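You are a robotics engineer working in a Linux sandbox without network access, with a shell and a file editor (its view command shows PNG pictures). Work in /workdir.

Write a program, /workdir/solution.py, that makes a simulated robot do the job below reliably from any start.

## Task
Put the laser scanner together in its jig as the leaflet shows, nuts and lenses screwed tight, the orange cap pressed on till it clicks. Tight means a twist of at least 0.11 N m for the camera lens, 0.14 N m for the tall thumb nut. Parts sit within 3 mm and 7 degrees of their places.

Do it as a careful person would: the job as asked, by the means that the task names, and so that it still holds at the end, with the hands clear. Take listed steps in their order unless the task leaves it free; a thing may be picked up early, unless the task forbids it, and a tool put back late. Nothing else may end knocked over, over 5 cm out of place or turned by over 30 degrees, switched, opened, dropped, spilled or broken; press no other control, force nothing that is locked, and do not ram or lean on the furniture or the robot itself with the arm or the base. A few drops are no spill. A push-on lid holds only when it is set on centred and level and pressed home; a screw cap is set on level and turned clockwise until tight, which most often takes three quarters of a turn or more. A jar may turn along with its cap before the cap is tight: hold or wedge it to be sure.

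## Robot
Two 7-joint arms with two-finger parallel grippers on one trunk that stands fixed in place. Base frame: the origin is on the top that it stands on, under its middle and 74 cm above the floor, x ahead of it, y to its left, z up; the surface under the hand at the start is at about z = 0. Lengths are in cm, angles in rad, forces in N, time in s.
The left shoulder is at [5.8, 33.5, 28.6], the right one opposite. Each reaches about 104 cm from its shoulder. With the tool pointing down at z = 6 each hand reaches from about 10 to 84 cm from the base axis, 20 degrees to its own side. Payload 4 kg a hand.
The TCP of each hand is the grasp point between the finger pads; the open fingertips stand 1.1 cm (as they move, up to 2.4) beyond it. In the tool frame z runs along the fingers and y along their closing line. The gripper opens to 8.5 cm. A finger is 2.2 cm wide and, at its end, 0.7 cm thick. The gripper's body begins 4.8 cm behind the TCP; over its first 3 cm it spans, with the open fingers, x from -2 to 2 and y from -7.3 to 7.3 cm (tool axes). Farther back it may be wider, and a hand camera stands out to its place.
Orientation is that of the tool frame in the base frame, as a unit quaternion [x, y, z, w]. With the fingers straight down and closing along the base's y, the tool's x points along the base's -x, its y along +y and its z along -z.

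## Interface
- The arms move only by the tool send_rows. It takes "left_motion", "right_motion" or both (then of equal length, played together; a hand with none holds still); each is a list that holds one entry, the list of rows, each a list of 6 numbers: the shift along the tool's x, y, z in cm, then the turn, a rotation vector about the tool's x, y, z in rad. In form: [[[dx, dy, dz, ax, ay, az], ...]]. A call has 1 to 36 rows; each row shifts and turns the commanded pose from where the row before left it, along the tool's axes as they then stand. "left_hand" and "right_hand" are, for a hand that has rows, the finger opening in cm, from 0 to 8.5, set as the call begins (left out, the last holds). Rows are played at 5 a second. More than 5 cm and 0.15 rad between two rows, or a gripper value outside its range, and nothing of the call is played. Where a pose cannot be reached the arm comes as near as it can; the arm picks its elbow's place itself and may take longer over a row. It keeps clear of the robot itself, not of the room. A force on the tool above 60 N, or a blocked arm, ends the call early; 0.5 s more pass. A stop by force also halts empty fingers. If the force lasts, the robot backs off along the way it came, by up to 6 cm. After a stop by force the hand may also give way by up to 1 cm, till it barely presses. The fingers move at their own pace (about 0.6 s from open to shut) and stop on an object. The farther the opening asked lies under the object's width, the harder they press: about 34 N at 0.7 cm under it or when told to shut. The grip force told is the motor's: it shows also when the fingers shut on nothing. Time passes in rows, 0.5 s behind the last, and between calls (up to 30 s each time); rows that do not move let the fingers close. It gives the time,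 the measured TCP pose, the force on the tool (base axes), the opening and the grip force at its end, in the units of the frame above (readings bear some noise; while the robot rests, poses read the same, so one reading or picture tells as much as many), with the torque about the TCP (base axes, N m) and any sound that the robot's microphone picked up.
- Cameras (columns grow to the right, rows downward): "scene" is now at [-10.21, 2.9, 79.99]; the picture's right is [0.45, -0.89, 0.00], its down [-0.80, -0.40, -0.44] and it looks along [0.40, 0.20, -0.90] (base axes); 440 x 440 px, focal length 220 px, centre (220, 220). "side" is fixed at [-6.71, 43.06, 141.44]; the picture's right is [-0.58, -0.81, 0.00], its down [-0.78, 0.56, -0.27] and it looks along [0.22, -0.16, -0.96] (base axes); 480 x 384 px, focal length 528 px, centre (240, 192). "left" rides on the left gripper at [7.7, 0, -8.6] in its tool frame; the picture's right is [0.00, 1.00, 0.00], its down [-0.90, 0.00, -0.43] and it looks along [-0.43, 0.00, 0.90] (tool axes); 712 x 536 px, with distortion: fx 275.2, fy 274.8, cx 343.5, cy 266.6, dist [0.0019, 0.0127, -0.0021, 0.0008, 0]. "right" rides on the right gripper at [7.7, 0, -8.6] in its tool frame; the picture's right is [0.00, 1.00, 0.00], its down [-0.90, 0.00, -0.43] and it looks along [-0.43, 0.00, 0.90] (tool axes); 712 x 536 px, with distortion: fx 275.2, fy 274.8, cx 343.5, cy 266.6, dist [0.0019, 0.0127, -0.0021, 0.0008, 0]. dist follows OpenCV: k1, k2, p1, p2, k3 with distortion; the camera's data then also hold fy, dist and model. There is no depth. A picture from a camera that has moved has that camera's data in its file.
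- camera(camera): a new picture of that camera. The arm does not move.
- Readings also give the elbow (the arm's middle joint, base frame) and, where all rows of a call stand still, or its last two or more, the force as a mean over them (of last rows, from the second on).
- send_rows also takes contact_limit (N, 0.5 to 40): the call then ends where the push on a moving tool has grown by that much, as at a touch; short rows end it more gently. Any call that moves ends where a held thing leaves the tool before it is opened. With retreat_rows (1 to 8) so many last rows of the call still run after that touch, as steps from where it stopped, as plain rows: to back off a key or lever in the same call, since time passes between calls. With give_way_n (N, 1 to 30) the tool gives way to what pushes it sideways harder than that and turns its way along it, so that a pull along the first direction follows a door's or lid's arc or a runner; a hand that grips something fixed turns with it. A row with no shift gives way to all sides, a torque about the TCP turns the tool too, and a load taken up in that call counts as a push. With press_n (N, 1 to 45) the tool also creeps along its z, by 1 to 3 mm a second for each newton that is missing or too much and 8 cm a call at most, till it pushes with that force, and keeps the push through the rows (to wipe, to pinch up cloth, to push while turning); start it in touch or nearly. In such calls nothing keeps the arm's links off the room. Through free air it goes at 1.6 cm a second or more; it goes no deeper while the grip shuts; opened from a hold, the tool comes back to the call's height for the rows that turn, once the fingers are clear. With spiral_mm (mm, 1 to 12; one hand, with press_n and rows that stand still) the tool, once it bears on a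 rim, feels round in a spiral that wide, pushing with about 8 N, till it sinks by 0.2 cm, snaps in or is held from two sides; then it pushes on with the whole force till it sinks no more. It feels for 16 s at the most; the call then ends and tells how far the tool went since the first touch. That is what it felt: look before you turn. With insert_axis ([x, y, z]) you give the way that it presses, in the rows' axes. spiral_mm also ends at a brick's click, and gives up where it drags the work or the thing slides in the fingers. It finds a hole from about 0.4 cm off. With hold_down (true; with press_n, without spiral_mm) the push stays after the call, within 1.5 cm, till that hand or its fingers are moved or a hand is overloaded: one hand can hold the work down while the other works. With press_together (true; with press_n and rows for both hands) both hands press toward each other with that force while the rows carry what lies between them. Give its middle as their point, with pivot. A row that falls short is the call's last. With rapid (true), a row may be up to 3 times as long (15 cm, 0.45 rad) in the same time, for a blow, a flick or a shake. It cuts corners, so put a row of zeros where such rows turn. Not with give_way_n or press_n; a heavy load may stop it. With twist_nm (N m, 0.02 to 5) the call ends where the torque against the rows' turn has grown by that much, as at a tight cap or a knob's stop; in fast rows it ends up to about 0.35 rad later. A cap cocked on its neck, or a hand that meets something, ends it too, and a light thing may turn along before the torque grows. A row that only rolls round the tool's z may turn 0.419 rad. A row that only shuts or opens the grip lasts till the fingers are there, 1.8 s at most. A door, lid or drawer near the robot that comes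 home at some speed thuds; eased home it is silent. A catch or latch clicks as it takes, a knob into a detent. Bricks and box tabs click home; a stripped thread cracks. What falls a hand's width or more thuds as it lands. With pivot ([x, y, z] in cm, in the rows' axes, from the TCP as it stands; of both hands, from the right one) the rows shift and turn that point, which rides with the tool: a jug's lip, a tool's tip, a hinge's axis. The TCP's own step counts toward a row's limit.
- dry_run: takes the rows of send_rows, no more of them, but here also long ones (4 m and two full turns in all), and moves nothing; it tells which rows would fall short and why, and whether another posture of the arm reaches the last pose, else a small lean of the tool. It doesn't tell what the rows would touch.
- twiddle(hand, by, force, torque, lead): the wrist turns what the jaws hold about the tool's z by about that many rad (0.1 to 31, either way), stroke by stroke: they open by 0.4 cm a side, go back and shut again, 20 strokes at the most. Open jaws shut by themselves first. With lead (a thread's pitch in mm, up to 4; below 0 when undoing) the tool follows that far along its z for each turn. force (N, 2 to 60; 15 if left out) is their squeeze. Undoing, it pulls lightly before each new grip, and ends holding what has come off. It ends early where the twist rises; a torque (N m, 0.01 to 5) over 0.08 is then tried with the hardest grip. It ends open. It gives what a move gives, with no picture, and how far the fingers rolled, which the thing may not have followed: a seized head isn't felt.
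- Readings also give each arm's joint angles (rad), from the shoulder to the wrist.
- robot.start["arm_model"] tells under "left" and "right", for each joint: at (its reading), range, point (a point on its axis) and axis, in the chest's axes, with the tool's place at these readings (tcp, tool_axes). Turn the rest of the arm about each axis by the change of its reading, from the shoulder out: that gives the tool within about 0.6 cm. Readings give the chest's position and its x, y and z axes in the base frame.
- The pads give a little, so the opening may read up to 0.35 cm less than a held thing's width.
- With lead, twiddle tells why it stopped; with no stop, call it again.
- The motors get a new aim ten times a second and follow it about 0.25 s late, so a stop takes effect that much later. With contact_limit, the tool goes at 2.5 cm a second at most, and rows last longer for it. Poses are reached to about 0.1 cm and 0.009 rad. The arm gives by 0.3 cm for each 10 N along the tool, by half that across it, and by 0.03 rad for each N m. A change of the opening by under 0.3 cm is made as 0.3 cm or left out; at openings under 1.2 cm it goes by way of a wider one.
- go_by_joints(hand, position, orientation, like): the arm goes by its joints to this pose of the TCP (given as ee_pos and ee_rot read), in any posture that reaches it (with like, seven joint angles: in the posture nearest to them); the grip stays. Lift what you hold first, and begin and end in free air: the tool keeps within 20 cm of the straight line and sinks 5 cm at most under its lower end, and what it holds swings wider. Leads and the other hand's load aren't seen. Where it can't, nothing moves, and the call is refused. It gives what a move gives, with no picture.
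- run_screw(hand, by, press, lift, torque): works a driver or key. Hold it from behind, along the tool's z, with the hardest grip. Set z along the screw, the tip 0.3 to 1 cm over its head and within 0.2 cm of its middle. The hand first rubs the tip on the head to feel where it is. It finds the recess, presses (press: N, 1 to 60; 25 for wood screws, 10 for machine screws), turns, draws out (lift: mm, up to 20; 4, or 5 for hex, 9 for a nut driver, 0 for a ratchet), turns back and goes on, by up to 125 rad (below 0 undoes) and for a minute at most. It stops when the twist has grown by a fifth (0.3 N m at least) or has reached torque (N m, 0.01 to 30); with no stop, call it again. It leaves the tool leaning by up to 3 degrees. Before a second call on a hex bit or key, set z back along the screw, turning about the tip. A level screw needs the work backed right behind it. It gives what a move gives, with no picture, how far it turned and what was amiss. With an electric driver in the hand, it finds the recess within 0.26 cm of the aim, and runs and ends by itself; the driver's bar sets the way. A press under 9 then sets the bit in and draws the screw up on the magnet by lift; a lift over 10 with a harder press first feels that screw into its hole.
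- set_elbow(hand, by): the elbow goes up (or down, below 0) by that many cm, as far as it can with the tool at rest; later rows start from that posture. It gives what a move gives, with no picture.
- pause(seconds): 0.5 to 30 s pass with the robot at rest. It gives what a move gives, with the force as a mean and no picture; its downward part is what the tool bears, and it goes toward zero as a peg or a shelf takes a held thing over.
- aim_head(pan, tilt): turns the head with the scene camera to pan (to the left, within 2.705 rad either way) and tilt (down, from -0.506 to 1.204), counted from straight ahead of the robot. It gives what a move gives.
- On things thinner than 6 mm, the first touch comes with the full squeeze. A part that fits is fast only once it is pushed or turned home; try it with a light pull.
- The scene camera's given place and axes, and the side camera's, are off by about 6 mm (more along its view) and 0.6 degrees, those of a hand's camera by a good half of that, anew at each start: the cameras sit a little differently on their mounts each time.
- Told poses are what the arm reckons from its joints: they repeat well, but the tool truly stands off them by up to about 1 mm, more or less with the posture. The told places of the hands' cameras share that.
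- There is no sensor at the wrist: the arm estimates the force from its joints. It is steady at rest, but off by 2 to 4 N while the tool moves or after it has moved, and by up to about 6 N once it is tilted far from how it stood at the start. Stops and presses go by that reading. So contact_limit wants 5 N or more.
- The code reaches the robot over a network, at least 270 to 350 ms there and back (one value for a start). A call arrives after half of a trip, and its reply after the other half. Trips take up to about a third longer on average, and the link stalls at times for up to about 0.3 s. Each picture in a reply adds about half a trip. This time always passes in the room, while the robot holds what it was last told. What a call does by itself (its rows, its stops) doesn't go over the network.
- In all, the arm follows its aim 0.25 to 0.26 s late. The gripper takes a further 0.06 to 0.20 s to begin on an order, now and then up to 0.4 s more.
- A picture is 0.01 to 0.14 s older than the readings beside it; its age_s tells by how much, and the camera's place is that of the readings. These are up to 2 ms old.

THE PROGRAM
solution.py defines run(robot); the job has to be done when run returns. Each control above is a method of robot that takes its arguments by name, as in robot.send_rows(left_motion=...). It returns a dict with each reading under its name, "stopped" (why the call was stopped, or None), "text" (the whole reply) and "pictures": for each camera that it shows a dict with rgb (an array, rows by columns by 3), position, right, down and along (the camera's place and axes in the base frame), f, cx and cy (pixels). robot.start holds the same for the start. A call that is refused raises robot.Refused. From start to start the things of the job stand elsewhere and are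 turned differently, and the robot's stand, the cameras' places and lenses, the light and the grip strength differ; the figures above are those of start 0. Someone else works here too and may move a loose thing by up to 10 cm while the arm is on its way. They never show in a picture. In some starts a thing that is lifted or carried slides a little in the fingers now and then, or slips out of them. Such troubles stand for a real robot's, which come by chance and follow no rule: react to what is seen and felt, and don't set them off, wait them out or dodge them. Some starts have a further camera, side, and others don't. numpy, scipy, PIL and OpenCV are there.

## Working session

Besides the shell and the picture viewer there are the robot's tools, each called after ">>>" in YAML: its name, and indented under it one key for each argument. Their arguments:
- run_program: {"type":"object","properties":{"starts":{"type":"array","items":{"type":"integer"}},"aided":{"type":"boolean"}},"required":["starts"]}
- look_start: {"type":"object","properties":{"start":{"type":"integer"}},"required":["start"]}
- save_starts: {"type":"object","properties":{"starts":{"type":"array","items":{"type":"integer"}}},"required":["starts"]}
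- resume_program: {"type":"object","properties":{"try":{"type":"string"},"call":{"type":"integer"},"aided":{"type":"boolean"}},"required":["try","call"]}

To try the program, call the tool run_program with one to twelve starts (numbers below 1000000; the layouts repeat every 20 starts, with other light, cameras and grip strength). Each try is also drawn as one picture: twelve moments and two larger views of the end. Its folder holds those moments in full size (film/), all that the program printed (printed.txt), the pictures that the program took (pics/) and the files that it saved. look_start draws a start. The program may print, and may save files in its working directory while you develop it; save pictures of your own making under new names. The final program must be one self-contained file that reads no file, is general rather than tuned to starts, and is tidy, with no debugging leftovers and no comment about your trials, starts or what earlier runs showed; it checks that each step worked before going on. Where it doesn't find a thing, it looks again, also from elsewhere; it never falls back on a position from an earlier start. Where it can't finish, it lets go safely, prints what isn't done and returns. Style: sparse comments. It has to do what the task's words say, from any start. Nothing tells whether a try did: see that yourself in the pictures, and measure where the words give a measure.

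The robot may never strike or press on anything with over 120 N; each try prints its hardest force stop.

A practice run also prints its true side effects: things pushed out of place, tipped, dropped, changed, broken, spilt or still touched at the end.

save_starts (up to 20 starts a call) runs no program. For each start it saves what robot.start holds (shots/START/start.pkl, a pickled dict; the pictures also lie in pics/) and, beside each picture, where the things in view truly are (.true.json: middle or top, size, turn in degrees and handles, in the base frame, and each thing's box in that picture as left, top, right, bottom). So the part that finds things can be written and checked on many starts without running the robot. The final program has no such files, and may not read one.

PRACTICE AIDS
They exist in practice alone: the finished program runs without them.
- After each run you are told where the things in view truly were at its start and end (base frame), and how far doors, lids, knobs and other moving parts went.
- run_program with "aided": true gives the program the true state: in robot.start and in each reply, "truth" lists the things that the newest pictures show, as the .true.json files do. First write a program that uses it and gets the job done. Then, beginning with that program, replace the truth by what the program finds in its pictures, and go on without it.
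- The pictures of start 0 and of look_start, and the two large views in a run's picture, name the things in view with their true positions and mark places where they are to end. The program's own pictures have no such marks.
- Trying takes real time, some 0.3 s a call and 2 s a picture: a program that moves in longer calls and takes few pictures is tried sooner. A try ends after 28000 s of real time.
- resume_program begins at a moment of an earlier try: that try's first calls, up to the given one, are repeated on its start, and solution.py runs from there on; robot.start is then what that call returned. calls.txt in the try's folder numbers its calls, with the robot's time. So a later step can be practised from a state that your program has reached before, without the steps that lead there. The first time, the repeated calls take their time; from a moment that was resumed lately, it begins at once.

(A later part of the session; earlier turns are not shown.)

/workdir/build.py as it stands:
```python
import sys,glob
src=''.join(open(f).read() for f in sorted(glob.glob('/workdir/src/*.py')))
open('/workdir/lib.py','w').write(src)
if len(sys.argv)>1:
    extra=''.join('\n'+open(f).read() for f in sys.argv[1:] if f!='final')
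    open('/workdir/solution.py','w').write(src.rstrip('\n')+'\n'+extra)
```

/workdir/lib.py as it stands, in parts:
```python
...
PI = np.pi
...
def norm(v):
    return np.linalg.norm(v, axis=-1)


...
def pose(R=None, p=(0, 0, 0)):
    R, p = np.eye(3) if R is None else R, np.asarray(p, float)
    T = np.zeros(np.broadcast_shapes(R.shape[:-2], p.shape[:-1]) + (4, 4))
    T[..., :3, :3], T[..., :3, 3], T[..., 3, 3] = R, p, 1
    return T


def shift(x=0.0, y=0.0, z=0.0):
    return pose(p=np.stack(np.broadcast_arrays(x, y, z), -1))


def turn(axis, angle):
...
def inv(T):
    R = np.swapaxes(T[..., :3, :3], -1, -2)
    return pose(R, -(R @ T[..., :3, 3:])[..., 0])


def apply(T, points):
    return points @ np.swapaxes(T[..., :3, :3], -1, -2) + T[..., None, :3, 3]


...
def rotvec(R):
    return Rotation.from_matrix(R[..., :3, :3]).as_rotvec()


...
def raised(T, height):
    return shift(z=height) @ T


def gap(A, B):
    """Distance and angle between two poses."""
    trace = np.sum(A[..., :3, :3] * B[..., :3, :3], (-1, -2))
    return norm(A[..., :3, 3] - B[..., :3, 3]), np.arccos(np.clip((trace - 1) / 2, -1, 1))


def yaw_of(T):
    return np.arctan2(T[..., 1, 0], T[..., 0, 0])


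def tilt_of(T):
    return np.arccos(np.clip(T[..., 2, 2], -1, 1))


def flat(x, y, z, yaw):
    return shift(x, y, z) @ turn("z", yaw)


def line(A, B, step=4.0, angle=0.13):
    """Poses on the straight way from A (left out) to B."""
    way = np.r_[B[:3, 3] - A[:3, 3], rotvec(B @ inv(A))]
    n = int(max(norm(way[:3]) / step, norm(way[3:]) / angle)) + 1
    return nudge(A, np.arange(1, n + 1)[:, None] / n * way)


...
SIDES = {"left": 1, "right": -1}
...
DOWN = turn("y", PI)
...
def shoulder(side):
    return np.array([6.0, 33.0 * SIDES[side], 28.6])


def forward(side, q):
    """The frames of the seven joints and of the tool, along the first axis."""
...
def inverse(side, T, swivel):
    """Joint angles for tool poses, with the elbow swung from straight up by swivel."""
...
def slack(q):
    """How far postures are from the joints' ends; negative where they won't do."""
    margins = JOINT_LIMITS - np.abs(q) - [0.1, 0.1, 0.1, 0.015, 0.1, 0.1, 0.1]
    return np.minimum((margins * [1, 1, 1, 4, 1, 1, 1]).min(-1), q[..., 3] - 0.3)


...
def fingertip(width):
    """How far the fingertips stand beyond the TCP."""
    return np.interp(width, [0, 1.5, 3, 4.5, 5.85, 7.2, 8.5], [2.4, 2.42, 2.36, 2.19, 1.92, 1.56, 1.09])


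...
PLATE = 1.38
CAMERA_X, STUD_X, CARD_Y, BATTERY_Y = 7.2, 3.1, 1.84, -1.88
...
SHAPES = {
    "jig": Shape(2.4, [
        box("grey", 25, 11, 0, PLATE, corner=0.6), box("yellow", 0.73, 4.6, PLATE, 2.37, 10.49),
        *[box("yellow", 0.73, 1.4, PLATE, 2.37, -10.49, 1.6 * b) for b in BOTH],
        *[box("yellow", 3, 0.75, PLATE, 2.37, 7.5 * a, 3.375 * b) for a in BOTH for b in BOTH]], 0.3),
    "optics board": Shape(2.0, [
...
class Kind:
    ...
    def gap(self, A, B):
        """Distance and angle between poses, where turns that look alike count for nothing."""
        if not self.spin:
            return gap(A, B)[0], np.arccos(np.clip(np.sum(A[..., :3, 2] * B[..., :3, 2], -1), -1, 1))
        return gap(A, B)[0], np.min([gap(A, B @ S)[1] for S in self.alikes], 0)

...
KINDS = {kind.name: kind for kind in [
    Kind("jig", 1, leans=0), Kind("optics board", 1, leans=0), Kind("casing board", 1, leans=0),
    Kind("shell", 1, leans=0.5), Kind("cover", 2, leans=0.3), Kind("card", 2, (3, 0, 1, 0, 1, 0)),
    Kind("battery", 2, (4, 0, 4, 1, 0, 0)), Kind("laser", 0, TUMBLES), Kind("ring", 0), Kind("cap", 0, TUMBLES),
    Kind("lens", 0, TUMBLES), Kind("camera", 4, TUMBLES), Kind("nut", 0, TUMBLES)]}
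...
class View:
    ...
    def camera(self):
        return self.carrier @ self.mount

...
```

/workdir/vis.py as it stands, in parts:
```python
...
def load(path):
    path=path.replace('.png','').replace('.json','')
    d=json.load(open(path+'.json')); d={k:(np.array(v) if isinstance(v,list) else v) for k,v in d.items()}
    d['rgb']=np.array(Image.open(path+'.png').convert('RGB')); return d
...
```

```bash
cd /workdir && grep -A17 -E "^START (17|18) " all_truth.txt; ls start0 start0/pics shots/18 shots/18/pics; cat shots/18/pics/000_scene.true.json | head -c 1500; cat base.py
```

```text
START 17 [44.06, 13.2, 32.72] [46.31, -28.43, 26.74] [0.08, 1.201] ['scene', 'right', 'left', 'side'] [0.01, 0.01, 28.6]
   assembly jig         [27.2, 6.2, 1.2] -148.0 0 [0.0, 2.4] [25.0, 11.0, 2.4] 
   back shell           [43.1, 33.5, 4.1] -91.0 0 [1.6, 6.6] [21.4, 5.8, 5.0] 
   flat battery         [24.8, 39.8, 2.1] -91.0 0 [0.8, 3.3] [7.0, 1.0, 2.5] 
   circuit card         [24.5, 28.3, 2.1] -91.0 0 [0.8, 3.3] [7.6, 0.3, 2.5] 
   front cover          [33.6, 33.5, 1.9] -91.0 0 [0.8, 3.0] [20.0, 5.8, 2.2] 
   laser module         [23.9, -27.3, 2.9] 151.0 0 [0.8, 5.0] [1.8, 1.8, 4.2] 
   camera module        [35.8, -25.1, 2.9] 166.0 0 [0.8, 5.0] [3.0, 3.0, 4.2] 
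   lamp ring            [36.0, -12.7, 1.3] 159.0 0 [0.8, 1.7] [4.2, 4.2, 0.9] 
   camera module        [32.4, -31.4, 2.9] -162.0 0 [0.8, 5.0] [3.0, 3.0, 4.2] 
   lamp ring            [43.2, -30.8, 1.3] 50.0 0 [0.8, 1.7] [4.2, 4.2, 0.9] 
   camera lens          [29.7, -11.9, 2.5] -88.0 0 [0.8, 4.1] [2.8, 2.8, 3.3] 
   tall thumb nut       [25.6, -10.7, 2.0] -178.0 0 [0.8, 3.1] [2.2, 2.2, 2.3] 
   camera lens          [53.7, -21.7, 1.4] -91.0 90 [-0.4, 3.1] [2.8, 2.8, 3.3] 
   tall thumb nut       [46.0, -10.2, 2.0] 139.0 0 [0.8, 3.1] [2.2, 2.2, 2.3] 
   laser window cap     [25.7, -19.1, 1.5] 122.0 0 [0.8, 2.2] [2.1, 2.1, 1.4] 
   optics parts board   [36.4, -22.0, 1.0] -90.0 0 [0.0, 2.0] [24.0, 26.0, 2.0] 
START 18 [45.39, 7.22, 24.6] [46.5, -28.14, 33.05] [0.215, 0.908] ['scene', 'right', 'left', 'side'] [0.0, 0.0, 28.59]
   assembly jig         [36.1, 9.0, 1.2] -5.0 0 [0.0, 2.4] [25.0, 11.0, 2.4] 
   back shell           [43.3, 40.4, 4.1] -83.0 0 [1.6, 6.6] [21.4, 5.8, 5.0] 
   flat battery         [24.2, 43.8, 2.1] -83.0 0 [0.8, 3.3] [7.0, 1.0, 2.5] 
   circuit card         [25.8, 32.4, 2.1] -83.0 0 [0.8, 3.3] [7.6, 0.3, 2.5] 
   front cover          [30.5, 44.1, 1.9] -85.0 0 [0.8, 3.0] [20.0, 5.8, 2.2] 
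   laser module         [26.4, -12.3, 2.9] -135.0 0 [0.8, 5.0] [1.8, 1.8, 4.2] 
   camera module        [41.6, -30.3, 2.9] 13.0 0 [0.8, 5.0] [3.0, 3.0, 4.2] 
   lamp ring            [37.5, -20.7, 1.3] -113.0 0 [0.8, 1.7] [4.2, 4.2, 0.9] 
   camera module        [26.1, -24.9, 2.9] 167.0 0 [0.8, 5.0] [3.0, 3.0, 4.2] 
   lamp ring            [34.5, -29.7, 1.3] -30.0 0 [0.8, 1.7] [4.2, 4.2, 0.9] 
   camera lens          [24.4, -17.7, 2.5] 137.0 0 [0.8, 4.1] [2.8, 2.8, 3.3] 
   tall thumb nut       [46.9, -29.1, 2.0] -88.0 0 [0.8, 3.1] [2.2, 2.2, 2.3] 
   camera lens          [23.8, -31.3, 2.5] 113.0 0 [0.8, 4.1] [2.8, 2.8, 3.3] 
   tall thumb nut       [43.3, -9.4, 1.2] -137.0 0 [0.0, 2.3] [2.2, 2.2, 2.3] 
   laser window cap     [37.7, -10.7, 1.1] -1.0 31 [0.0, 2.3] [2.1, 2.1, 1.4] 
   laser scanner leaflet [63.3, 1.8, 13.3] -91.0 0 [0.0, 26.5] [42.0, 19.3, 26.5] 
START 19 [45.65, 5.59, 26.22] [49.61, -46.06, 27.09] [0.169, 1.079] ['scene', 'right', 'left', 'side'] [-0.0, -0.0, 28.58]
shots/18:
pics
start.pkl

shots/18/pics:
000_left.json
000_left.png
000_left.true.json
000_right.json
000_right.png
000_right.true.json
000_scene.json
000_scene.png
000_scene.true.json
000_side.json
000_side.png
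000_side.true.json

start0:
pics

start0/pics:
000_left.json
000_left.png
000_right.json
000_right.png
000_scene.json
000_scene.png
000_side.json
000_side.png
{"time_s": 0.0, "things": [{"name": "assembly jig", "centre": [36.1, 9.0, 1.2], "size": [25.0, 11.0, 2.4], "yaw": -5.0, "tilt": 0, "foot_top_z": [0.0, 2.4], "box": [207, 226, 240, 273]}, {"name": "back shell", "centre": [43.3, 40.4, 4.1], "size": [21.4, 5.8, 5.0], "yaw": -83.0, "tilt": 0, "foot_top_z": [1.6, 6.6], "box": [154, 220, 192, 231]}, {"name": "flat battery", "centre": [24.2, 43.8, 2.1], "size": [7.0, 1.0, 2.5], "yaw": -83.0, "tilt": 0, "foot_top_z": [0.8, 3.3], "box": [145, 252, 160, 256]}, {"name": "circuit card", "centre": [25.8, 32.4, 2.1], "size": [7.6, 0.3, 2.5], "yaw": -83.0, "tilt": 0, "foot_top_z": [0.8, 3.3], "box": [167, 254, 183, 257]}, {"name": "front cover", "centre": [30.5, 44.1, 1.9], "size": [20.0, 5.8, 2.2], "yaw": -85.0, "tilt": 0, "foot_top_z": [0.8, 3.0], "box": [137, 236, 178, 252]}, {"name": "laser module", "centre": [26.4, -12.3, 2.9], "size": [1.8, 1.8, 4.2], "yaw": -135.0, "tilt": 0, "foot_top_z": [0.8, 5.0]}, {"name": "camera module", "centre": [41.6, -30.3, 2.9], "size": [3.0, 3.0, 4.2], "yaw": 13.0, "tilt": 0, "foot_top_z": [0.8, 5.0], "box": [298, 246, 307, 255]}, {"name": "lamp ring", "centre": [37.5, -20.7, 1.3], "size": [4.2, 4.2, 0.9], "yaw": -113.0, "tilt": 0, "foot_top_z": [0.8, 1.7], "box": [278, 251, 287, 259]}, {"name": "camera module", "centre": [26.1, -24.9, 2.9], "size": [3.0, 3.0, 4.2], "yaw": 167.0, "tilt": 0, "foot_top_z": [0.8, 5.0], "box": [288, 274, 297, 283]}, {"name": "lamp ring", "centre": [34.5, -29.7, 1.3], "size":import numpy as np, os, sys, time, pickle
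from scipy.spatial.transform import Rotation as Rot
CAM_P=np.array([7.7,0,-8.6])
CAM_R=np.array([[0,1,0],[-0.9024,0,-0.4309],[-0.4309,0,0.9024]]).T
def unit(v):
    v=np.asarray(v,float); return v/np.linalg.norm(v)
def down(yaw=0.0):
    return Rot.from_euler('z',yaw).as_matrix()@np.diag([-1.,1,-1])
class Bot:
    def __init__(s,robot):
        s.r=robot; s.last=robot.start
        s.cmd={h:s.pose(h) for h in('left','right')}
    def pose(s,h):
        return np.array(s.last[h+'_ee_pos'],float),Rot.from_quat(s.last[h+'_ee_rot']).as_matrix()
    def rows(s,h,p,R,step=3.0,turn=0.12):
        p0,R0=s.cmd[h]
        rv=Rot.from_matrix(R0.T@R).as_rotvec()
        n=max(1,int(np.ceil(max(np.linalg.norm(p-p0)/step,np.linalg.norm(rv)/turn))))
        out=[];Rc=R0
        for i in range(n):
            out.append([*map(float,Rc.T@(p-p0)/n),*map(float,rv/n)])
            Rc=Rc@Rot.from_rotvec(rv/n).as_matrix()
        return out
    def move(s,h,p,R,width=None,step=3.0,turn=0.12,**kw):
        p=np.asarray(p,float)
        rows=s.rows(h,p,R,step,turn)
        for i in range(0,len(rows),36):
            a={h+'_motion':[rows[i:i+36]]}
            if width is not None: a[h+'_hand']=width
            s.last=s.r.send_rows(**a,**kw)
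            if s.last['stopped']: print('STOP',s.last['stopped'])
        s.cmd[h]=(p,R)
        q,Q=s.pose(h)
        e=np.linalg.norm(q-p); a=np.linalg.norm(Rot.from_matrix(Q.T@R).as_rotvec())
        if e>0.3 or a>0.03 or s.last['stopped']:
            print('miss',h,np.round(q-p,2),round(a,3)); print(s.last['text']); s.cmd[h]=(q,Q)
        return s.last
    def look(s,h,cam_pos,along,imdown):
        along=unit(along); d=unit(np.asarray(imdown)-np.dot(imdown,along)*along)
        C=np.stack([np.cross(d,along),d,along],1)
        R=C@CAM_R.T
        R=Rot.from_matrix(R).as_matrix()
        s.move(h,np.asarray(cam_pos)-R@CAM_P,R)
    def pic(s,h):
        return s.r.camera(camera=h)['pictures'][h]
```

View /workdir/start0/pics/000_scene.png

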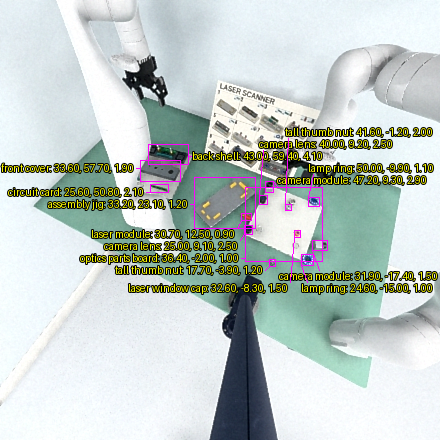

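```bash
cd /workdir && cat > dev_bot.py <<'EOF'
import json,pickle
np.set_printoptions(precision=2,suppress=True,linewidth=150)
NAMES={'assembly jig':'jig','back shell':'shell','flat battery':'battery','circuit card':'card','front cover':'cover','laser module':'laser','camera module':'camera','lamp ring':'ring','camera lens':'lens','tall thumb nut':'nut','laser window cap':'cap','optics parts board':'optics board','casing parts board':'casing board','laser scanner leaflet':'leaflet'}
class Bot:
    def __init__(s,robot):
        s.r=robot; s.last=robot.start; s.f=open('log.txt','w')
        if 'left_ee_pos' not in s.last: s.last=robot.pause(seconds=0.5)
        s.cmd={h:s.meas(h) for h in SIDES}
    def log(s,*a): print(*a,file=s.f,flush=True)
    def meas(s,h): return pose(Rotation.from_quat(s.last[h+'_ee_rot']).as_matrix(),s.last[h+'_ee_pos'])
    def state(s,h,tag):
        L=s.last; extra=[l for l in L['text'].split('\n') if not l.startswith(('left_','right_','time_s','chest','head'))]
        s.log(f'{tag}: t{L["time_s"]:.0f} p',np.array(L[h+'_ee_pos']),'F',np.array(L[h+'_contact_force']),'M',np.array(L[h+'_wrist_torque']),'w',L[h+'_width'],'g',L[h+'_gripper_force'],L['stopped'],' | '.join(extra))
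    def play(s,h,path,width=None,tag=None,**kw):
        P=np.r_[s.cmd[h][None],path]; D=inv(P[:-1])@P[1:]
        rows=np.c_[D[:,:3,3],rotvec(D)].tolist()
        if width is not None: kw[h+'_hand']=width
        for i in range(0,len(rows),36): s.last=s.r.send_rows(**{h+'_motion':[rows[i:i+36]]},**kw)
        s.cmd[h]=path[-1]
        g=gap(s.meas(h),s.cmd[h])
        if g[0]>0.3 or g[1]>0.02 or s.last['stopped'] or 'press_n' in kw: s.cmd[h]=s.meas(h); tag=tag or 'miss'
        if tag: s.state(h,tag)
    def still(s,h,n=1,**kw): s.play(h,np.array([s.cmd[h]]*n),**kw)
    def to(s,h,G,step=3.0,**kw): s.play(h,line(s.cmd[h],G,step),**kw)
    def up(s,h,dz,step=3.0,**kw): s.to(h,raised(s.cmd[h],dz),step,**kw)
    def call(s,name,h,**kw):
        s.last=getattr(s.r,name)(hand=h,**kw); s.cmd[h]=s.meas(h); s.state(h,name); s.log('   yaw',np.degrees(yaw_of(s.cmd[h])).round(1),'tilt',np.degrees(PI-tilt_of(s.cmd[h])).round(1))
    def travel(s,h,G,width=None):
        cmd=s.cmd; q0=np.array(s.last[h+'_joint angles']); q1=inverse(h,G,0.)
        assert slack(q1)>0,q1
        t=np.linspace(0,1,60); P=forward(h,q0+t[:,None]*(q1-q0))[7]
        P[:,:3,3]+=(1-t[:,None])*(cmd[h]-P[0])[:3,3]+t[:,None]*(G-P[-1])[:3,3]
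        d,a=gap(P[:-1],P[1:]); c=np.r_[0,np.cumsum(np.maximum(d/4,a/0.125))]
        n=int(c[-1])+1; u=np.interp(np.linspace(0,c[-1],n+1)[1:],c,t)
        Q=forward(h,q0+u[:,None]*(q1-q0))[7]
        Q[:,:3,3]=np.array([np.interp(u,t,P[:,k,3]) for k in range(3)]).T; Q[-1]=G
        s.play(h,Q,width)
    def truth(s,cam,*names,ref=None):
        r=s.r.camera(camera=cam); out={}
        for t in r['truth']:
            k=NAMES[t['name']]; out.setdefault(k,[]).append(t)
            if k in names:
                c=np.array(t['centre']); 
                if ref is None or norm(c-ref[:3,3])<14: s.log('   truth',k,c,t['yaw'],t['tilt'],t['foot_top_z'],'' if ref is None else apply(inv(ref),c[None])[0])
        return out
def tp(name,t): return flat(*t['centre'],np.radians(t['yaw']))@(shift(0.7) if name=='shell' else np.eye(4))
EOF
cat > dev_e1.py <<'EOF'
def run(robot):
    b=Bot(robot); T={}
    for t in robot.start['truth']: T.setdefault(NAMES[t['name']],[]).append(tp(NAMES[t['name']],t))
    J=T['jig'][0]; S=J@shift(z=PLATE-1.2)
    park={'left':flat(36,50,25,PI+0.3)@DOWN,'right':flat(34,-42,25,PI)@DOWN}
    for h in SIDES: b.up(h,30-b.cmd[h][2,3]); b.travel(h,park[h])
    def put(h,name,k,x,y,foot,tip,size,opening,press=None,yaw=0,after=None):
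        P=T[name][k]; H=SHAPES[name].height; spin=KINDS[name].spin or 12
        goal=S@shift(x,y,foot+H/2); best=[]
        for a in np.arange(spin)*2*PI/spin:
            for c in (0,PI):
                G=turn('z',c+yaw)@shift(z=tip-H/2+fingertip(size))@DOWN
                A,B=P@turn('z',a)@G,goal@G
                best.append((-min(abs(inverse(h,A,0.)[6]),9)-abs(inverse(h,B,0.)[6]),A,B))
        _,A,B=max(best,key=lambda x:x[0])
        b.log('==',name,A[:3,3],B[:3,3])
        b.travel(h,raised(A,12),opening); b.to(h,A,2,tag='at'); b.still(h,2,width=max(size-1,0),tag='grip')
        b.up(h,2,0.5); b.up(h,12,tag='lifted'); b.travel(h,raised(B,10)); b.to(h,raised(B,4),tag='hover'); b.truth(h,name,'shell',ref=S)
        b.to(h,raised(B,-0.4),0.2,contact_limit=6,tag='down'); b.log('   short',(b.meas(h)-B)[:3,3])
        if press: b.still(h,8,press_n=press,tag='press'); b.log('   short',(b.meas(h)-B)[:3,3])
        if after: after(h)
        b.still(h,2,width=size+0.8,tag='open'); b.up(h,2,0.7); b.up(h,8); b.truth(h,name,'shell','jig',ref=S)
    put('left','shell',0,0,0,0,0.2,5.8,7.5,10)
    put('left','card',0,0,CARD_Y,0.3,1.3,0.3,2.0,10)
    put('left','battery',0,0,BATTERY_Y,0.3,1.3,1.0,2.5,10)
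    b.travel('left',park['left'])
    put('right','laser',0,0,0,0.3,2.8,1.22,3,10)
    put('right','camera',0,CAMERA_X,0,0.3,1.3,3,4.5,10)
    put('right','camera',1,-CAMERA_X,0,0.3,1.3,3,4.5,10)
    b.travel('right',park['right'])
    put('left','cover',0,0,0,1.33,0.4,5.8,7.5,10)
    b.travel('left',park['left'])
    pickle.dump((T,S),open('/workdir/cache/e1.pkl','wb'))
EOF
python build.py dev_bot.py dev_e1.py && python -c "import solution"
```

```text
(no output)
```

>>> run_program:
  starts: [18]
  aided: true

```text
start 18: the program ran to its end; ended at 237 s after 105 calls; force stops 0; side effects: none; picture: runs/010_start18/film.png
truly, at the start (base frame, cm): assembly jig middle [36.1, 9.0, 1.2], turned -5.0 degrees; back shell middle [43.3, 40.4, 4.1], turned -83.0 degrees; flat battery middle [24.2, 43.8, 2.1], turned -83.0 degrees; circuit card middle [25.8, 32.4, 2.1], turned -83.0 degrees; front cover middle [30.5, 44.1, 1.9], turned -85.0 degrees; laser module middle [26.4, -12.3, 2.9], turned -135.0 degrees; camera module middle [41.6, -30.3, 2.9], turned 13.0 degrees; lamp ring middle [37.5, -20.7, 1.3], turned -113.0 degrees; camera module middle [26.1, -24.9, 2.9], turned 167.0 degrees; lamp ring middle [34.5, -29.7, 1.3], turned -30.0 degrees; camera lens middle [24.4, -17.7, 2.5], turned 137.0 degrees; tall thumb nut middle [46.9, -29.1, 2.0], turned -88.0 degrees; camera lens middle [23.8, -31.3, 2.5], turned 113.0 degrees; tall thumb nut middle [43.3, -9.4, 1.2], turned -137.0 degrees; laser window cap middle [37.7, -10.7, 1.1], turned -1.0 degrees; laser scanner leaflet middle [63.3, 1.8, 13.3], turned -91.0 degrees
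truly, at the end (base frame, cm): assembly jig middle [36.1, 9.0, 1.2], turned -5.0 degrees; back shell middle [35.4, 9.1, 4.0], turned -5.0 degrees; flat battery middle [24.2, 43.8, 2.1], turned -83.0 degrees; circuit card middle [25.8, 32.4, 2.1], turned -83.0 degrees; front cover middle [36.2, 8.9, 4.0], turned 175.0 degrees; laser module middle [36.2, 9.0, 4.0], turned 162.0 degrees; camera module middle [43.3, 8.4, 4.0], turned -5.0 degrees; lamp ring middle [37.5, -20.7, 1.3], turned -113.0 degrees; camera module middle [29.0, 9.6, 4.0], turned 175.0 degrees; lamp ring middle [34.5, -29.7, 1.3], turned -30.0 degrees; camera lens middle [24.4, -17.7, 2.5], turned 137.0 degrees; tall thumb nut middle [46.9, -29.1, 2.0], turned -88.0 degrees; camera lens middle [23.8, -31.3, 2.5], turned 113.0 degrees; tall thumb nut middle [43.3, -9.4, 1.2], turned -137.0 degrees; laser window cap middle [37.7, -10.7, 1.1], turned -1.0 degrees; casing parts board middle [34.9, 39.1, 0.8], turned -83.0 degrees
```

```bash
cd /workdir && cut -c1-260 runs/010_start18/log.txt; tail -3 runs/010_start18/calls.txt
```

```text
== shell [43.39 39.71  3.73] [36.1   9.    3.51]
at: t21 p [43.32 39.7   3.72] F [1.2 0.3 0.9] M [-0.16  0.21 -0.05] w 7.51 g 0.0 None left joints allow a turn about the tool's z of: [2.618, -5.934]
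grip: t22 p [43.32 39.66  3.77] F [-0.1 -2.8  2.1] M [ 0.73 -0.07 -0.08] w 5.81 g 29.1 None left joints allow a turn about the tool's z of: [2.618, -5.934]
lifted: t26 p [43.37 39.67 17.75] F [-1.  -1.7 -1.1] M [ 0.19 -0.15 -0.21] w 5.81 g 28.2 None left joints allow a turn about the tool's z of: [2.618, -5.934]
hover: t30 p [36.07  9.03  7.55] F [-0.4 -2.2 -1.5] M [ 0.28 -0.04 -0.08] w 5.81 g 28.7 None left joints allow a turn about the tool's z of: [4.712, -3.665]
   truth shell [35.4  9.1  7.9] -5.0 0 [5.3, 10.5] [-0.71  0.04  6.52]
down: t36 p [36.09  9.    3.71] F [-1.  -1.9 -0.9] M [ 0.27 -0.14 -0.11] w 5.81 g 28.4 stopped in row 22 (left hand): the force on the tool changed by as much as was asked; the commanded pose now lies on the row's line, as far along as the tool got left joints
   short [-0.01  0.    0.2 ]
press: t38 p [36.12  8.99  3.66] F [-3.3 -0.5 11.2] M [ 0.34  0.02 -0.33] w 5.81 g 28.5 None left joints allow a turn about the tool's z of: [4.712, -3.665]
   short [ 0.02 -0.01  0.15]
open: t40 p [36.12  8.99  3.66] F [-1.4 -1.7  0.9] M [ 0.22 -0.25 -0.14] w 6.63 g 0.1 None left joints allow a turn about the tool's z of: [4.712, -3.665]
miss: t42 p [36.1   8.96  5.26] F [-0.5 -0.9 -0.7] M [ 0.12  0.03 -0.15] w 6.63 g 0.0 None left joints allow a turn about the tool's z of: [4.712, -3.665]
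   truth jig [36.1  9.   1.2] -5.0 0 [0.0, 2.4] [ 0.    0.   -0.18]
   truth shell [35.4  9.1  4. ] -5.0 0 [1.5, 6.5] [-0.71  0.04  2.62]
== card [25.8  32.4   4.55] [36.26 10.83  5.38]
at: t54 p [25.98 32.4   9.86] F [-1.   1.1  0. ] M [-0.28 -0.16 -0.07] w 2.04 g 0.1 None left hand out of reach, approached as far as the arm can: row 5 (row 5: joint 4 at its end (1 is at the shoulder); short by 1.8 cm and 0.0 rad) | left joints allow a turn 
grip: t55 p [25.96 32.39  9.86] F [-1.   1.1  0.1] M [-0.27 -0.19 -0.06] w 0.0 g 22.9 None left joints allow a turn about the tool's z of: [0.873, -6.109]
lifted: t58 p [25.89 32.39 23.86] F [ 1.   0.  -0.1] M [-0.11  0.16 -0.07] w 0.0 g 23.2 None left joints allow a turn about the tool's z of: [1.396, -5.236]
hover: t63 p [36.19 10.77  9.37] F [-1.6  0.7  1.2] M [-0.18 -0.19 -0.06] w 0.0 g 22.1 None left joints allow a turn about the tool's z of: [3.491, -3.84]
   truth shell [35.4  9.1  4. ] -5.0 0 [1.5, 6.5] [-0.71  0.04  2.62]
down: t69 p [36.2  10.82  5.07] F [-1.1  0.   5.3] M [-0.13 -0.07  0.05] w 0.0 g 21.0 None left joints allow a turn about the tool's z of: [3.316, -3.84]
   short [-0.06 -0.01 -0.31]
press: t72 p [36.21 10.82  5.05] F [-1.1  0.9  8.9] M [-0.13  0.02  0.05] w 0.0 g 21.6 None left joints allow a turn about the tool's z of: [3.316, -3.84]
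   short [-0.05 -0.01 -0.33]
open: t74 p [36.26 10.81  5.28] F [-0.1 -0.7  6.7] M [ 0.1  -0.01 -0.02] w 1.09 g 0.0 None left joints allow a turn about the tool's z of: [3.316, -3.84]
   truth jig [36.1  9.   1.2] -5.0 0 [0.0, 2.4] [ 0.    0.   -0.18]
   truth shell [35.4  9.1  4. ] -5.0 0 [1.5, 6.5] [-0.71  0.04  2.62]
== battery [24.2  43.8   4.56] [35.94  7.13  5.39]
at: t83 p [24.25 43.76  7.65] F [ 0.8 -0.5  0.8] M [0.09 0.01 0.03] w 2.48 g 0.1 None left hand out of reach, approached as far as the arm can: row 6 (row 6: joint 4 at its end (1 is at the shoulder); short by 1.6 cm and 0.0 rad) | left joints allow a turn abo
grip: t84 p [24.24 43.8   7.65] F [ 0.9 -0.1  0.8] M [0.   0.08 0.03] w 0.0 g 25.1 None left joints allow a turn about the tool's z of: [3.142, -3.665]
lifted: t88 p [24.31 43.83 21.64] F [ 1.1 -0.7 -0.9] M [ 0.02  0.12 -0.1 ] w 0.0 g 24.7 None left joints allow a turn about the tool's z of: [4.014, -2.793]
hover: t95 p [35.99  7.22  9.4 ] F [ 0.1 -0.9  1.1] M [ 0.15  0.03 -0.08] w 0.0 g 25.0 None left joints allow a turn about the tool's z of: [3.491, -3.665]
   truth shell [35.4  9.1  4. ] -5.0 0 [1.5, 6.5] [-0.71  0.04  2.62]
down: t100 p [35.95  7.18  5.04] F [-0.4 -1.4  1. ] M [0.06 0.02 0.02] w 0.0 g 24.9 None left joints allow a turn about the tool's z of: [3.491, -3.665]
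   short [ 0.01  0.05 -0.35]
press: t103 p [35.99  7.13  4.76] F [-3.1 -0.4  9.5] M [ 0.09 -0.15 -0.04] w 0.0 g 20.5 None left joints allow a turn about the tool's z of: [3.491, -3.665]
   short [ 0.05  0.   -0.63]
open: t105 p [35.96  7.14  4.72] F [-0.5 -1.5  1.5] M [ 0.09 -0.03 -0.07] w 2.04 g 0.1 None left joints allow a turn about the tool's z of: [3.491, -3.665]
miss: t108 p [35.88  7.18 14.48] F [-0.3 -0.8 -1.3] M [ 0.01 -0.07 -0.09] w 1.8 g 0.0 None left joints allow a turn about the tool's z of: [3.491, -3.665]
   truth jig [36.1  9.   1.2] -5.0 0 [0.0, 2.4] [ 0.    0.   -0.18]
   truth shell [35.4  9.1  4. ] -5.0 0 [1.5, 6.5] [-0.71  0.04  2.62]
== laser [ 26.4  -12.3    6.02] [36.1  9.   6.9]
at: t117 p [ 26.36 -12.32   6.09] F [ 0.9  0.  -1.3] M [0.18 0.25 0.16] w 2.99 g 0.1 None right joints allow a turn about the tool's z of: [4.363, -4.538]
grip: t119 p [ 26.34 -12.31   6.1 ] F [ 0.5 -0.1 -1.3] M [0.16 0.22 0.15] w 1.29 g 28.4 None right joints allow a turn about the tool's z of: [4.363, -4.538]
lifted: t122 p [ 26.29 -12.35  20.08] F [ 2.1 -0.1 -1.7] M [-0.2   0.46  0.01] w 1.29 g 28.3 None right joints allow a turn about the tool's z of: [2.967, -4.538]
hover: t126 p [35.99  9.01 11.01] F [ 0.2 -1.4 -0.2] M [ 0.1   0.2  -0.05] w 1.29 g 27.7 None right joints allow a turn about the tool's z of: [2.793, -4.887]
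   truth shell [35.4  9.1  4. ] -5.0 0 [1.5, 6.5] [-0.71  0.04  2.62]
   truth laser [36.1  9.   7.8] 162.0 0 [5.7, 9.9] [0.   0.   6.42]
down: t132 p [36.03  9.    7.18] F [ 0.6 -0.5  1.8] M [0.06 0.27 0.2 ] w 1.29 g 27.9 stopped in row 23 (right hand): the force on the tool changed by as much as was asked; the commanded pose now lies on the row's line, as far along as the tool got right joints
   short [-0.07  0.    0.28]
press: t134 p [36.05  9.05  7.17] F [-0.6 -3.1 10.9] M [-0.03  0.37  0.19] w 1.29 g 27.6 None right joints allow a turn about the tool's z of: [2.793, -4.887]
   short [-0.05  0.05  0.27]
open: t136 p [36.03  9.04  7.18] F [ 0.8 -0.5  1.5] M [0.04 0.3  0.16] w 2.04 g 0.1 None right joints allow a turn about the tool's z of: [2.793, -4.887]
miss: t138 p [36.02  8.98  8.73] F [ 0.7 -0.2 -1.8] M [-0.01  0.26  0.11] w 2.04 g 0.1 None right joints allow a turn about the tool's z of: [2.793, -4.887]
   truth jig [36.1  9.   1.2] -5.0 0 [0.0, 2.4] [ 0.    0.   -0.18]
   truth shell [35.4  9.1  4. ] -5.0 0 [1.5, 6.5] [-0.71  0.04  2.62]
   truth laser [36.1  9.   4. ] 162.0 0 [1.9, 6.1] [0.   0.   2.62]
== camera [ 41.6  -30.3    4.46] [43.27  8.37  5.34]
at: t146 p [ 41.54 -30.32   4.59] F [ 0.2  1.8 -0.6] M [-0.25  0.06  0.  ] w 4.56 g 0.0 None right joints allow a turn about the tool's z of: [4.363, -4.189]
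grip: t148 p [ 41.55 -30.32   4.57] F [ 0.7  1.1 -0.7] M [-0.21  0.18  0.07] w 2.99 g 29.2 None right joints allow a turn about the tool's z of: [4.363, -4.189]
lifted: t152 p [ 41.55 -30.25  18.58] F [ 0.  -1.  -2.8] M [0.02 0.14 0.1 ] w 2.99 g 29.5 None right joints allow a turn about the tool's z of: [3.316, -4.189]
hover: t156 p [43.28  8.37  9.38] F [ 2.6 -0.3 -0.1] M [0.02 0.42 0.11] w 2.99 g 29.6 None right joints allow a turn about the tool's z of: [2.793, -4.712]
   truth shell [35.4  9.1  4. ] -5.0 0 [1.5, 6.5] [-0.71  0.04  2.62]
   truth camera [43.3  8.4  7.7] -5.0 0 [5.6, 9.8] [7.22 0.03 6.32]
down: t162 p [43.27  8.41  5.69] F [ 0.8 -1.8  0.5] M [0.15 0.27 0.07] w 2.99 g 29.4 stopped in row 23 (right hand): the force on the tool changed by as much as was asked; the commanded pose now lies on the row's line, as far along as the tool got right joints
   short [-0.    0.04  0.35]
press: t164 p [43.29  8.44  5.68] F [-1.2 -4.7  9.4] M [0.13 0.33 0.12] w 2.99 g 29.2 None right joints allow a turn about the tool's z of: [2.793, -4.712]
   short [0.02 0.07 0.34]
open: t166 p [43.27  8.43  5.68] F [ 1.1 -1.8  0. ] M [0.16 0.32 0.08] w 3.81 g 0.1 None right joints allow a turn about the tool's z of: [2.793, -4.712]
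miss: t168 p [43.33  8.37  7.13] F [ 1.1 -1.4 -2.7] M [0.2  0.22 0.03] w 3.81 g 0.1 None right joints allow a turn about the tool's z of: [2.793, -4.712]
   truth jig [36.1  9.   1.2] -5.0 0 [0.0, 2.4] [ 0.    0.   -0.18]
   truth shell [35.4  9.1  4. ] -5.0 0 [1.5, 6.5] [-0.71  0.04  2.62]
   truth camera [43.3  8.4  4. ] -5.0 0 [1.9, 6.1] [7.22 0.03 2.62]
== camera [ 26.1  -24.9    4.46] [28.93  9.63  5.34]
at: t179 p [ 26.22 -24.8    5.5 ] F [ 0.9 -1.2  0.4] M [0.15 0.17 0.2 ] w 4.52 g 0.1 None right hand out of reach, approached as far as the arm can: row 7 (row 7: joint 4 at its end (1 is at the shoulder); short by 0.9 cm and 0.0 rad) | right joints allow a tu
grip: t181 p [ 26.26 -24.8    5.71] F [ 0.  -0.5  5.4] M [0.24 0.33 0.12] w 2.72 g 30.0 None right joints allow a turn about the tool's z of: [1.396, -5.411]
lifted: t184 p [ 26.17 -24.84  19.53] F [ 2.  -0.1 -2.5] M [-0.18  0.33  0.  ] w 2.72 g 30.3 None right joints allow a turn about the tool's z of: [2.443, -4.363]
hover: t189 p [29.02  9.59  9.18] F [ 0.7  1.2 -1.3] M [-0.28  0.15  0.07] w 2.41 g 15.2 None right joints allow a turn about the tool's z of: [2.793, -5.236]
   truth shell [35.4  9.1  4. ] -5.0 0 [1.5, 6.5] [-0.71  0.04  2.62]
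   truth camera [43.3  8.4  4. ] -5.0 0 [1.9, 6.1] [7.22 0.03 2.62]
   truth camera [28.9  9.6  6.1] 175.0 0 [4.0, 8.2] [-7.22 -0.03  4.72]
down: t193 p [29.09  9.6   7.12] F [0.7 1.1 0.7] M [-0.24  0.2  -0.11] w 2.41 g 14.9 stopped in row 14 (right hand): the force on the tool changed by as much as was asked; the commanded pose now lies on the row's line, as far along as the tool got right joints
   short [ 0.16 -0.03  1.78]
press: t195 p [29.11  9.61  7.06] F [-0.1  1.2  8.5] M [-0.3   0.18 -0.1 ] w 2.41 g 15.2 None right joints allow a turn about the tool's z of: [2.793, -5.236]
   short [ 0.18 -0.02  1.72]
open: t197 p [29.12  9.6   7.06] F [1.1 1.  0.3] M [-0.24  0.24 -0.11] w 3.84 g 0.1 None right joints allow a turn about the tool's z of: [2.793, -5.236]
miss: t199 p [29.1   9.54  8.58] F [ 0.4  1.1 -2. ] M [-0.22  0.04  0.02] w 3.84 g 0.1 None right joints allow a turn about the tool's z of: [2.793, -5.236]
   truth jig [36.1  9.   1.2] -5.0 0 [0.0, 2.4] [ 0.    0.   -0.18]
   truth shell [35.4  9.1  4. ] -5.0 0 [1.5, 6.5] [-0.71  0.04  2.62]
   truth camera [43.3  8.4  4. ] -5.0 0 [1.9, 6.1] [7.22 0.03 2.62]
   truth camera [29.   9.6  4. ] 175.0 0 [1.9, 6.1] [-7.13 -0.02  2.62]
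== cover [30.5  44.1   3.13] [36.1   9.    5.04]
at: t210 p [30.52 44.02  3.17] F [-0.8 -1.1  2. ] M [ 0.26 -0.11  0.02] w 7.55 g 0.0 None left joints allow a turn about the tool's z of: [5.76, -3.142]
grip: t212 p [30.55 44.01  3.17] F [0.8 0.2 0. ] M [ 0.07  0.08 -0.14] w 5.81 g 27.7 None left joints allow a turn about the tool's z of: [5.76, -3.142]
lifted: t215 p [30.51 44.01 17.14] F [ 0.9 -1.1 -1.2] M [ 0.1   0.13 -0.14] w 5.81 g 27.9 None left joints allow a turn about the tool's z of: [5.934, -1.745]
hover: t220 p [36.05  8.94  9.12] F [ 0.8 -2.3  0.9] M [ 0.28  0.2  -0.12] w 5.81 g 27.8 None left joints allow a turn about the tool's z of: [4.887, -3.665]
   truth shell [35.4  9.1  4. ] -5.0 0 [1.5, 6.5] [-0.71  0.04  2.62]
   truth cover [36.1  8.9  7.8] 175.0 0 [6.6, 9.0] [ 0.01 -0.1   6.42]
down: t226 p [36.1   8.96  5.28] F [1.6 1.  2.8] M [-0.05  0.4  -0.03] w 5.81 g 27.2 stopped in row 21 (left hand): the force on the tool changed by as much as was asked; the commanded pose now lies on the row's line, as far along as the tool got left joints a
   short [ 0.   -0.04  0.24]
press: t228 p [36.1   8.95  5.27] F [ 0.7  1.8 10. ] M [-0.03  0.48  0.03] w 5.81 g 27.4 None left joints allow a turn about the tool's z of: [4.887, -3.665]
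   short [ 0.   -0.05  0.23]
open: t230 p [36.1   8.95  5.27] F [ 1.5 -1.   1.6] M [ 0.11  0.21 -0.13] w 6.63 g 0.1 None left joints allow a turn about the tool's z of: [4.887, -3.665]
   truth jig [36.1  9.   1.2] -5.0 0 [0.0, 2.4] [ 0.    0.   -0.18]
   truth shell [35.4  9.1  4. ] -5.0 0 [1.5, 6.5] [-0.71  0.04  2.62]
   truth cover [36.2  8.9  4. ] 175.0 0 [2.9, 5.1] [ 0.11 -0.09  2.62]
103 233.1 s send_rows
104 233.4 s camera
105 236.9 s send_rows
```

View /workdir/runs/010_start18/film.png

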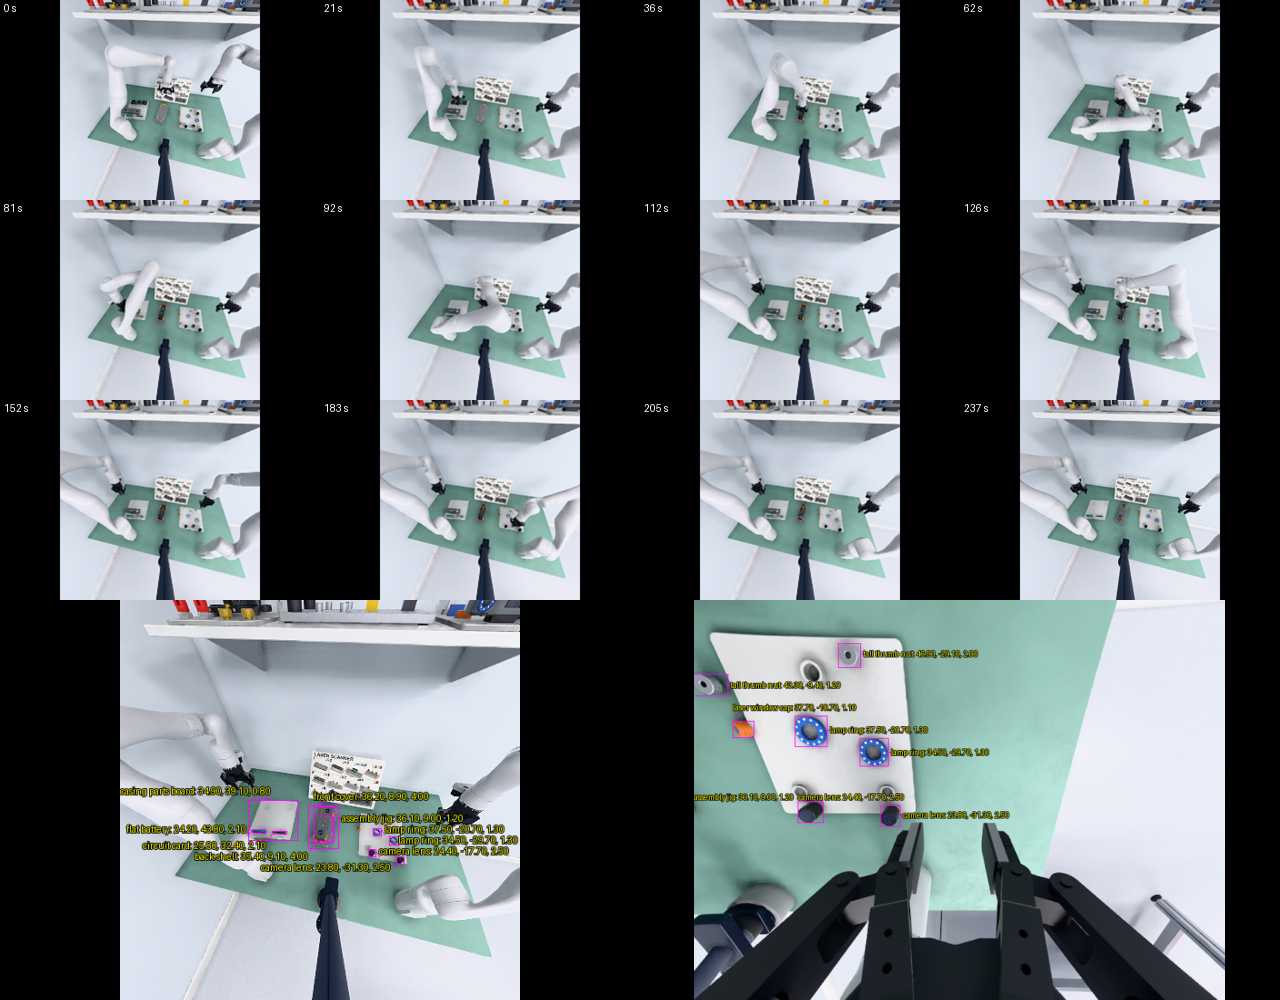

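```bash
cd /workdir
cat > dev_e2.py <<'EOF'
def run(robot):
    b=Bot(robot); T,S=pickle.load(open('/workdir/cache/e1.pkl','rb')); S=raised(S,0.12)
    park={'left':flat(36,50,25,PI+0.3)@DOWN,'right':flat(34,-42,25,PI)@DOWN}
    def fetch(h,name,k,x,foot,tip,size,opening,yaw,P=None):
        P=T[name][k] if P is None else P; H=SHAPES[name].height
        G=shift(z=tip-H/2+fingertip(size))@DOWN
        az=np.arctan2(*(P[:3,3]-shoulder(h))[[1,0]])+PI
        A=flat(*P[:3,3],az)@G; B=S@flat(x,0,foot+H/2,yaw)@G
        b.log('==',name,A[:3,3],B[:3,3])
        b.travel(h,raised(A,12),opening); b.to(h,A,2,tag='at'); b.still(h,2,width=max(size-1,0),tag='grip')
        b.up(h,2,0.5); b.up(h,12,tag='lifted'); b.travel(h,raised(B,10)); b.to(h,raised(B,2.2),tag='hover'); b.truth(h,name,'shell',ref=S)
        b.to(h,raised(B,-0.4),0.15,contact_limit=5,tag='down'); b.log('   short',(b.meas(h)-B)[:3,3]); return B
    def leave(h,name,size):
        b.still(h,2,width=size+0.8,tag='open'); b.up(h,2,0.7); b.up(h,5); b.truth(h,name,'shell','jig','cover',ref=S)
    def roll(h,a,step=0.2,**kw):
        n=int(abs(a)/step)+1; b.play(h,b.cmd[h]@turn('z',np.arange(1,n+1)/n*a),**kw); b.log('   yaw',np.degrees(yaw_of(b.cmd[h])).round(1))
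    h='right'
    B=fetch(h,'nut',0,STUD_X,3.6,1.3,2.2,3.6,-PI/2)
    b.still(h,6,press_n=5,tag='press'); b.truth(h,'nut',ref=S)
    for i in range(4):
        roll(h,0.9,press_n=5,twist_nm=0.2,tag='roll'); b.truth(h,'nut',ref=S)
    b.call('twiddle',h,by=12,force=15,torque=0.2,lead=1.0); b.truth(h,'nut','jig',ref=S)
    leave(h,'nut',2.2)
    B=fetch(h,'nut',1,-STUD_X,3.6,1.3,2.2,3.6,PI)
    b.call('twiddle',h,by=6,force=15,torque=0.2,lead=1.0); b.truth(h,'nut','jig',ref=S)
    b.call('twiddle',h,by=20,force=15,torque=0.2,lead=1.0); b.truth(h,'nut','jig',ref=S)
    leave(h,'nut',2.2)
    for k,x in ((0,CAMERA_X),(1,-CAMERA_X)):
        B=fetch(h,'ring',k,x,3.6,0.15,4.2,5.6,PI); b.still(h,6,press_n=6,tag='press'); leave(h,'ring',4.2)
    B=fetch(h,'lens',0,CAMERA_X,3.8,1.8,2.8,4.2,PI)
    b.call('twiddle',h,by=3,force=15,torque=0.16,lead=1.0); b.truth(h,'lens','camera',ref=S)
    b.call('twiddle',h,by=20,force=15,torque=0.16,lead=1.0); b.truth(h,'lens','camera',ref=S)
    leave(h,'lens',2.8)
EOF
python build.py dev_bot.py dev_e2.py && python -c "import solution"
```

```text
(no output)
```

>>> resume_program:
  try: "010_start18"
  call: 105
  aided: true

```text
start 18: the program ran to its end; ended at 606 s after 87 calls; force stops 0; side effects: none; picture: runs/011_start18/film.png
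truly, at the start (base frame, cm): assembly jig middle [36.1, 9.0, 1.2], turned -5.0 degrees; back shell middle [43.3, 40.4, 4.1], turned -83.0 degrees; flat battery middle [24.2, 43.8, 2.1], turned -83.0 degrees; circuit card middle [25.8, 32.4, 2.1], turned -83.0 degrees; front cover middle [30.5, 44.1, 1.9], turned -85.0 degrees; laser module middle [26.4, -12.3, 2.9], turned -135.0 degrees; camera module middle [41.6, -30.3, 2.9], turned 13.0 degrees; lamp ring middle [37.5, -20.7, 1.3], turned -113.0 degrees; camera module middle [26.1, -24.9, 2.9], turned 167.0 degrees; lamp ring middle [34.5, -29.7, 1.3], turned -30.0 degrees; camera lens middle [24.4, -17.7, 2.5], turned 137.0 degrees; tall thumb nut middle [46.9, -29.1, 2.0], turned -88.0 degrees; camera lens middle [23.8, -31.3, 2.5], turned 113.0 degrees; tall thumb nut middle [43.3, -9.4, 1.2], turned -137.0 degrees; laser window cap middle [37.7, -10.7, 1.1], turned -1.0 degrees; laser scanner leaflet middle [63.3, 1.8, 13.3], turned -91.0 degrees
truly, at the end (base frame, cm): assembly jig middle [36.1, 9.0, 1.2], turned -5.0 degrees; back shell middle [35.4, 9.1, 4.0], turned -5.0 degrees; flat battery middle [24.2, 43.8, 2.1], turned -83.0 degrees; circuit card middle [25.8, 32.4, 2.1], turned -83.0 degrees; front cover middle [36.1, 9.0, 4.0], turned 175.0 degrees; laser module middle [36.1, 9.0, 4.0], turned 162.0 degrees; camera module middle [43.2, 8.4, 4.0], turned -6.0 degrees; lamp ring middle [43.2, 8.4, 5.6], turned -140.0 degrees; camera module middle [28.9, 9.7, 4.0], turned 175.0 degrees; lamp ring middle [29.0, 9.7, 5.6], turned -50.0 degrees; camera lens middle [43.2, 8.4, 7.1], turned -164.0 degrees; tall thumb nut middle [39.2, 8.7, 6.6], turned -154.0 degrees; camera lens middle [23.8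, -31.3, 2.5], turned 113.0 degrees; tall thumb nut middle [33.0, 9.3, 6.5], turned 45.0 degrees; laser window cap middle [37.7, -10.7, 1.1], turned -1.0 degrees; laser scanner leaflet middle [63.3, 1.8, 13.3], turned -91.0 degrees
```

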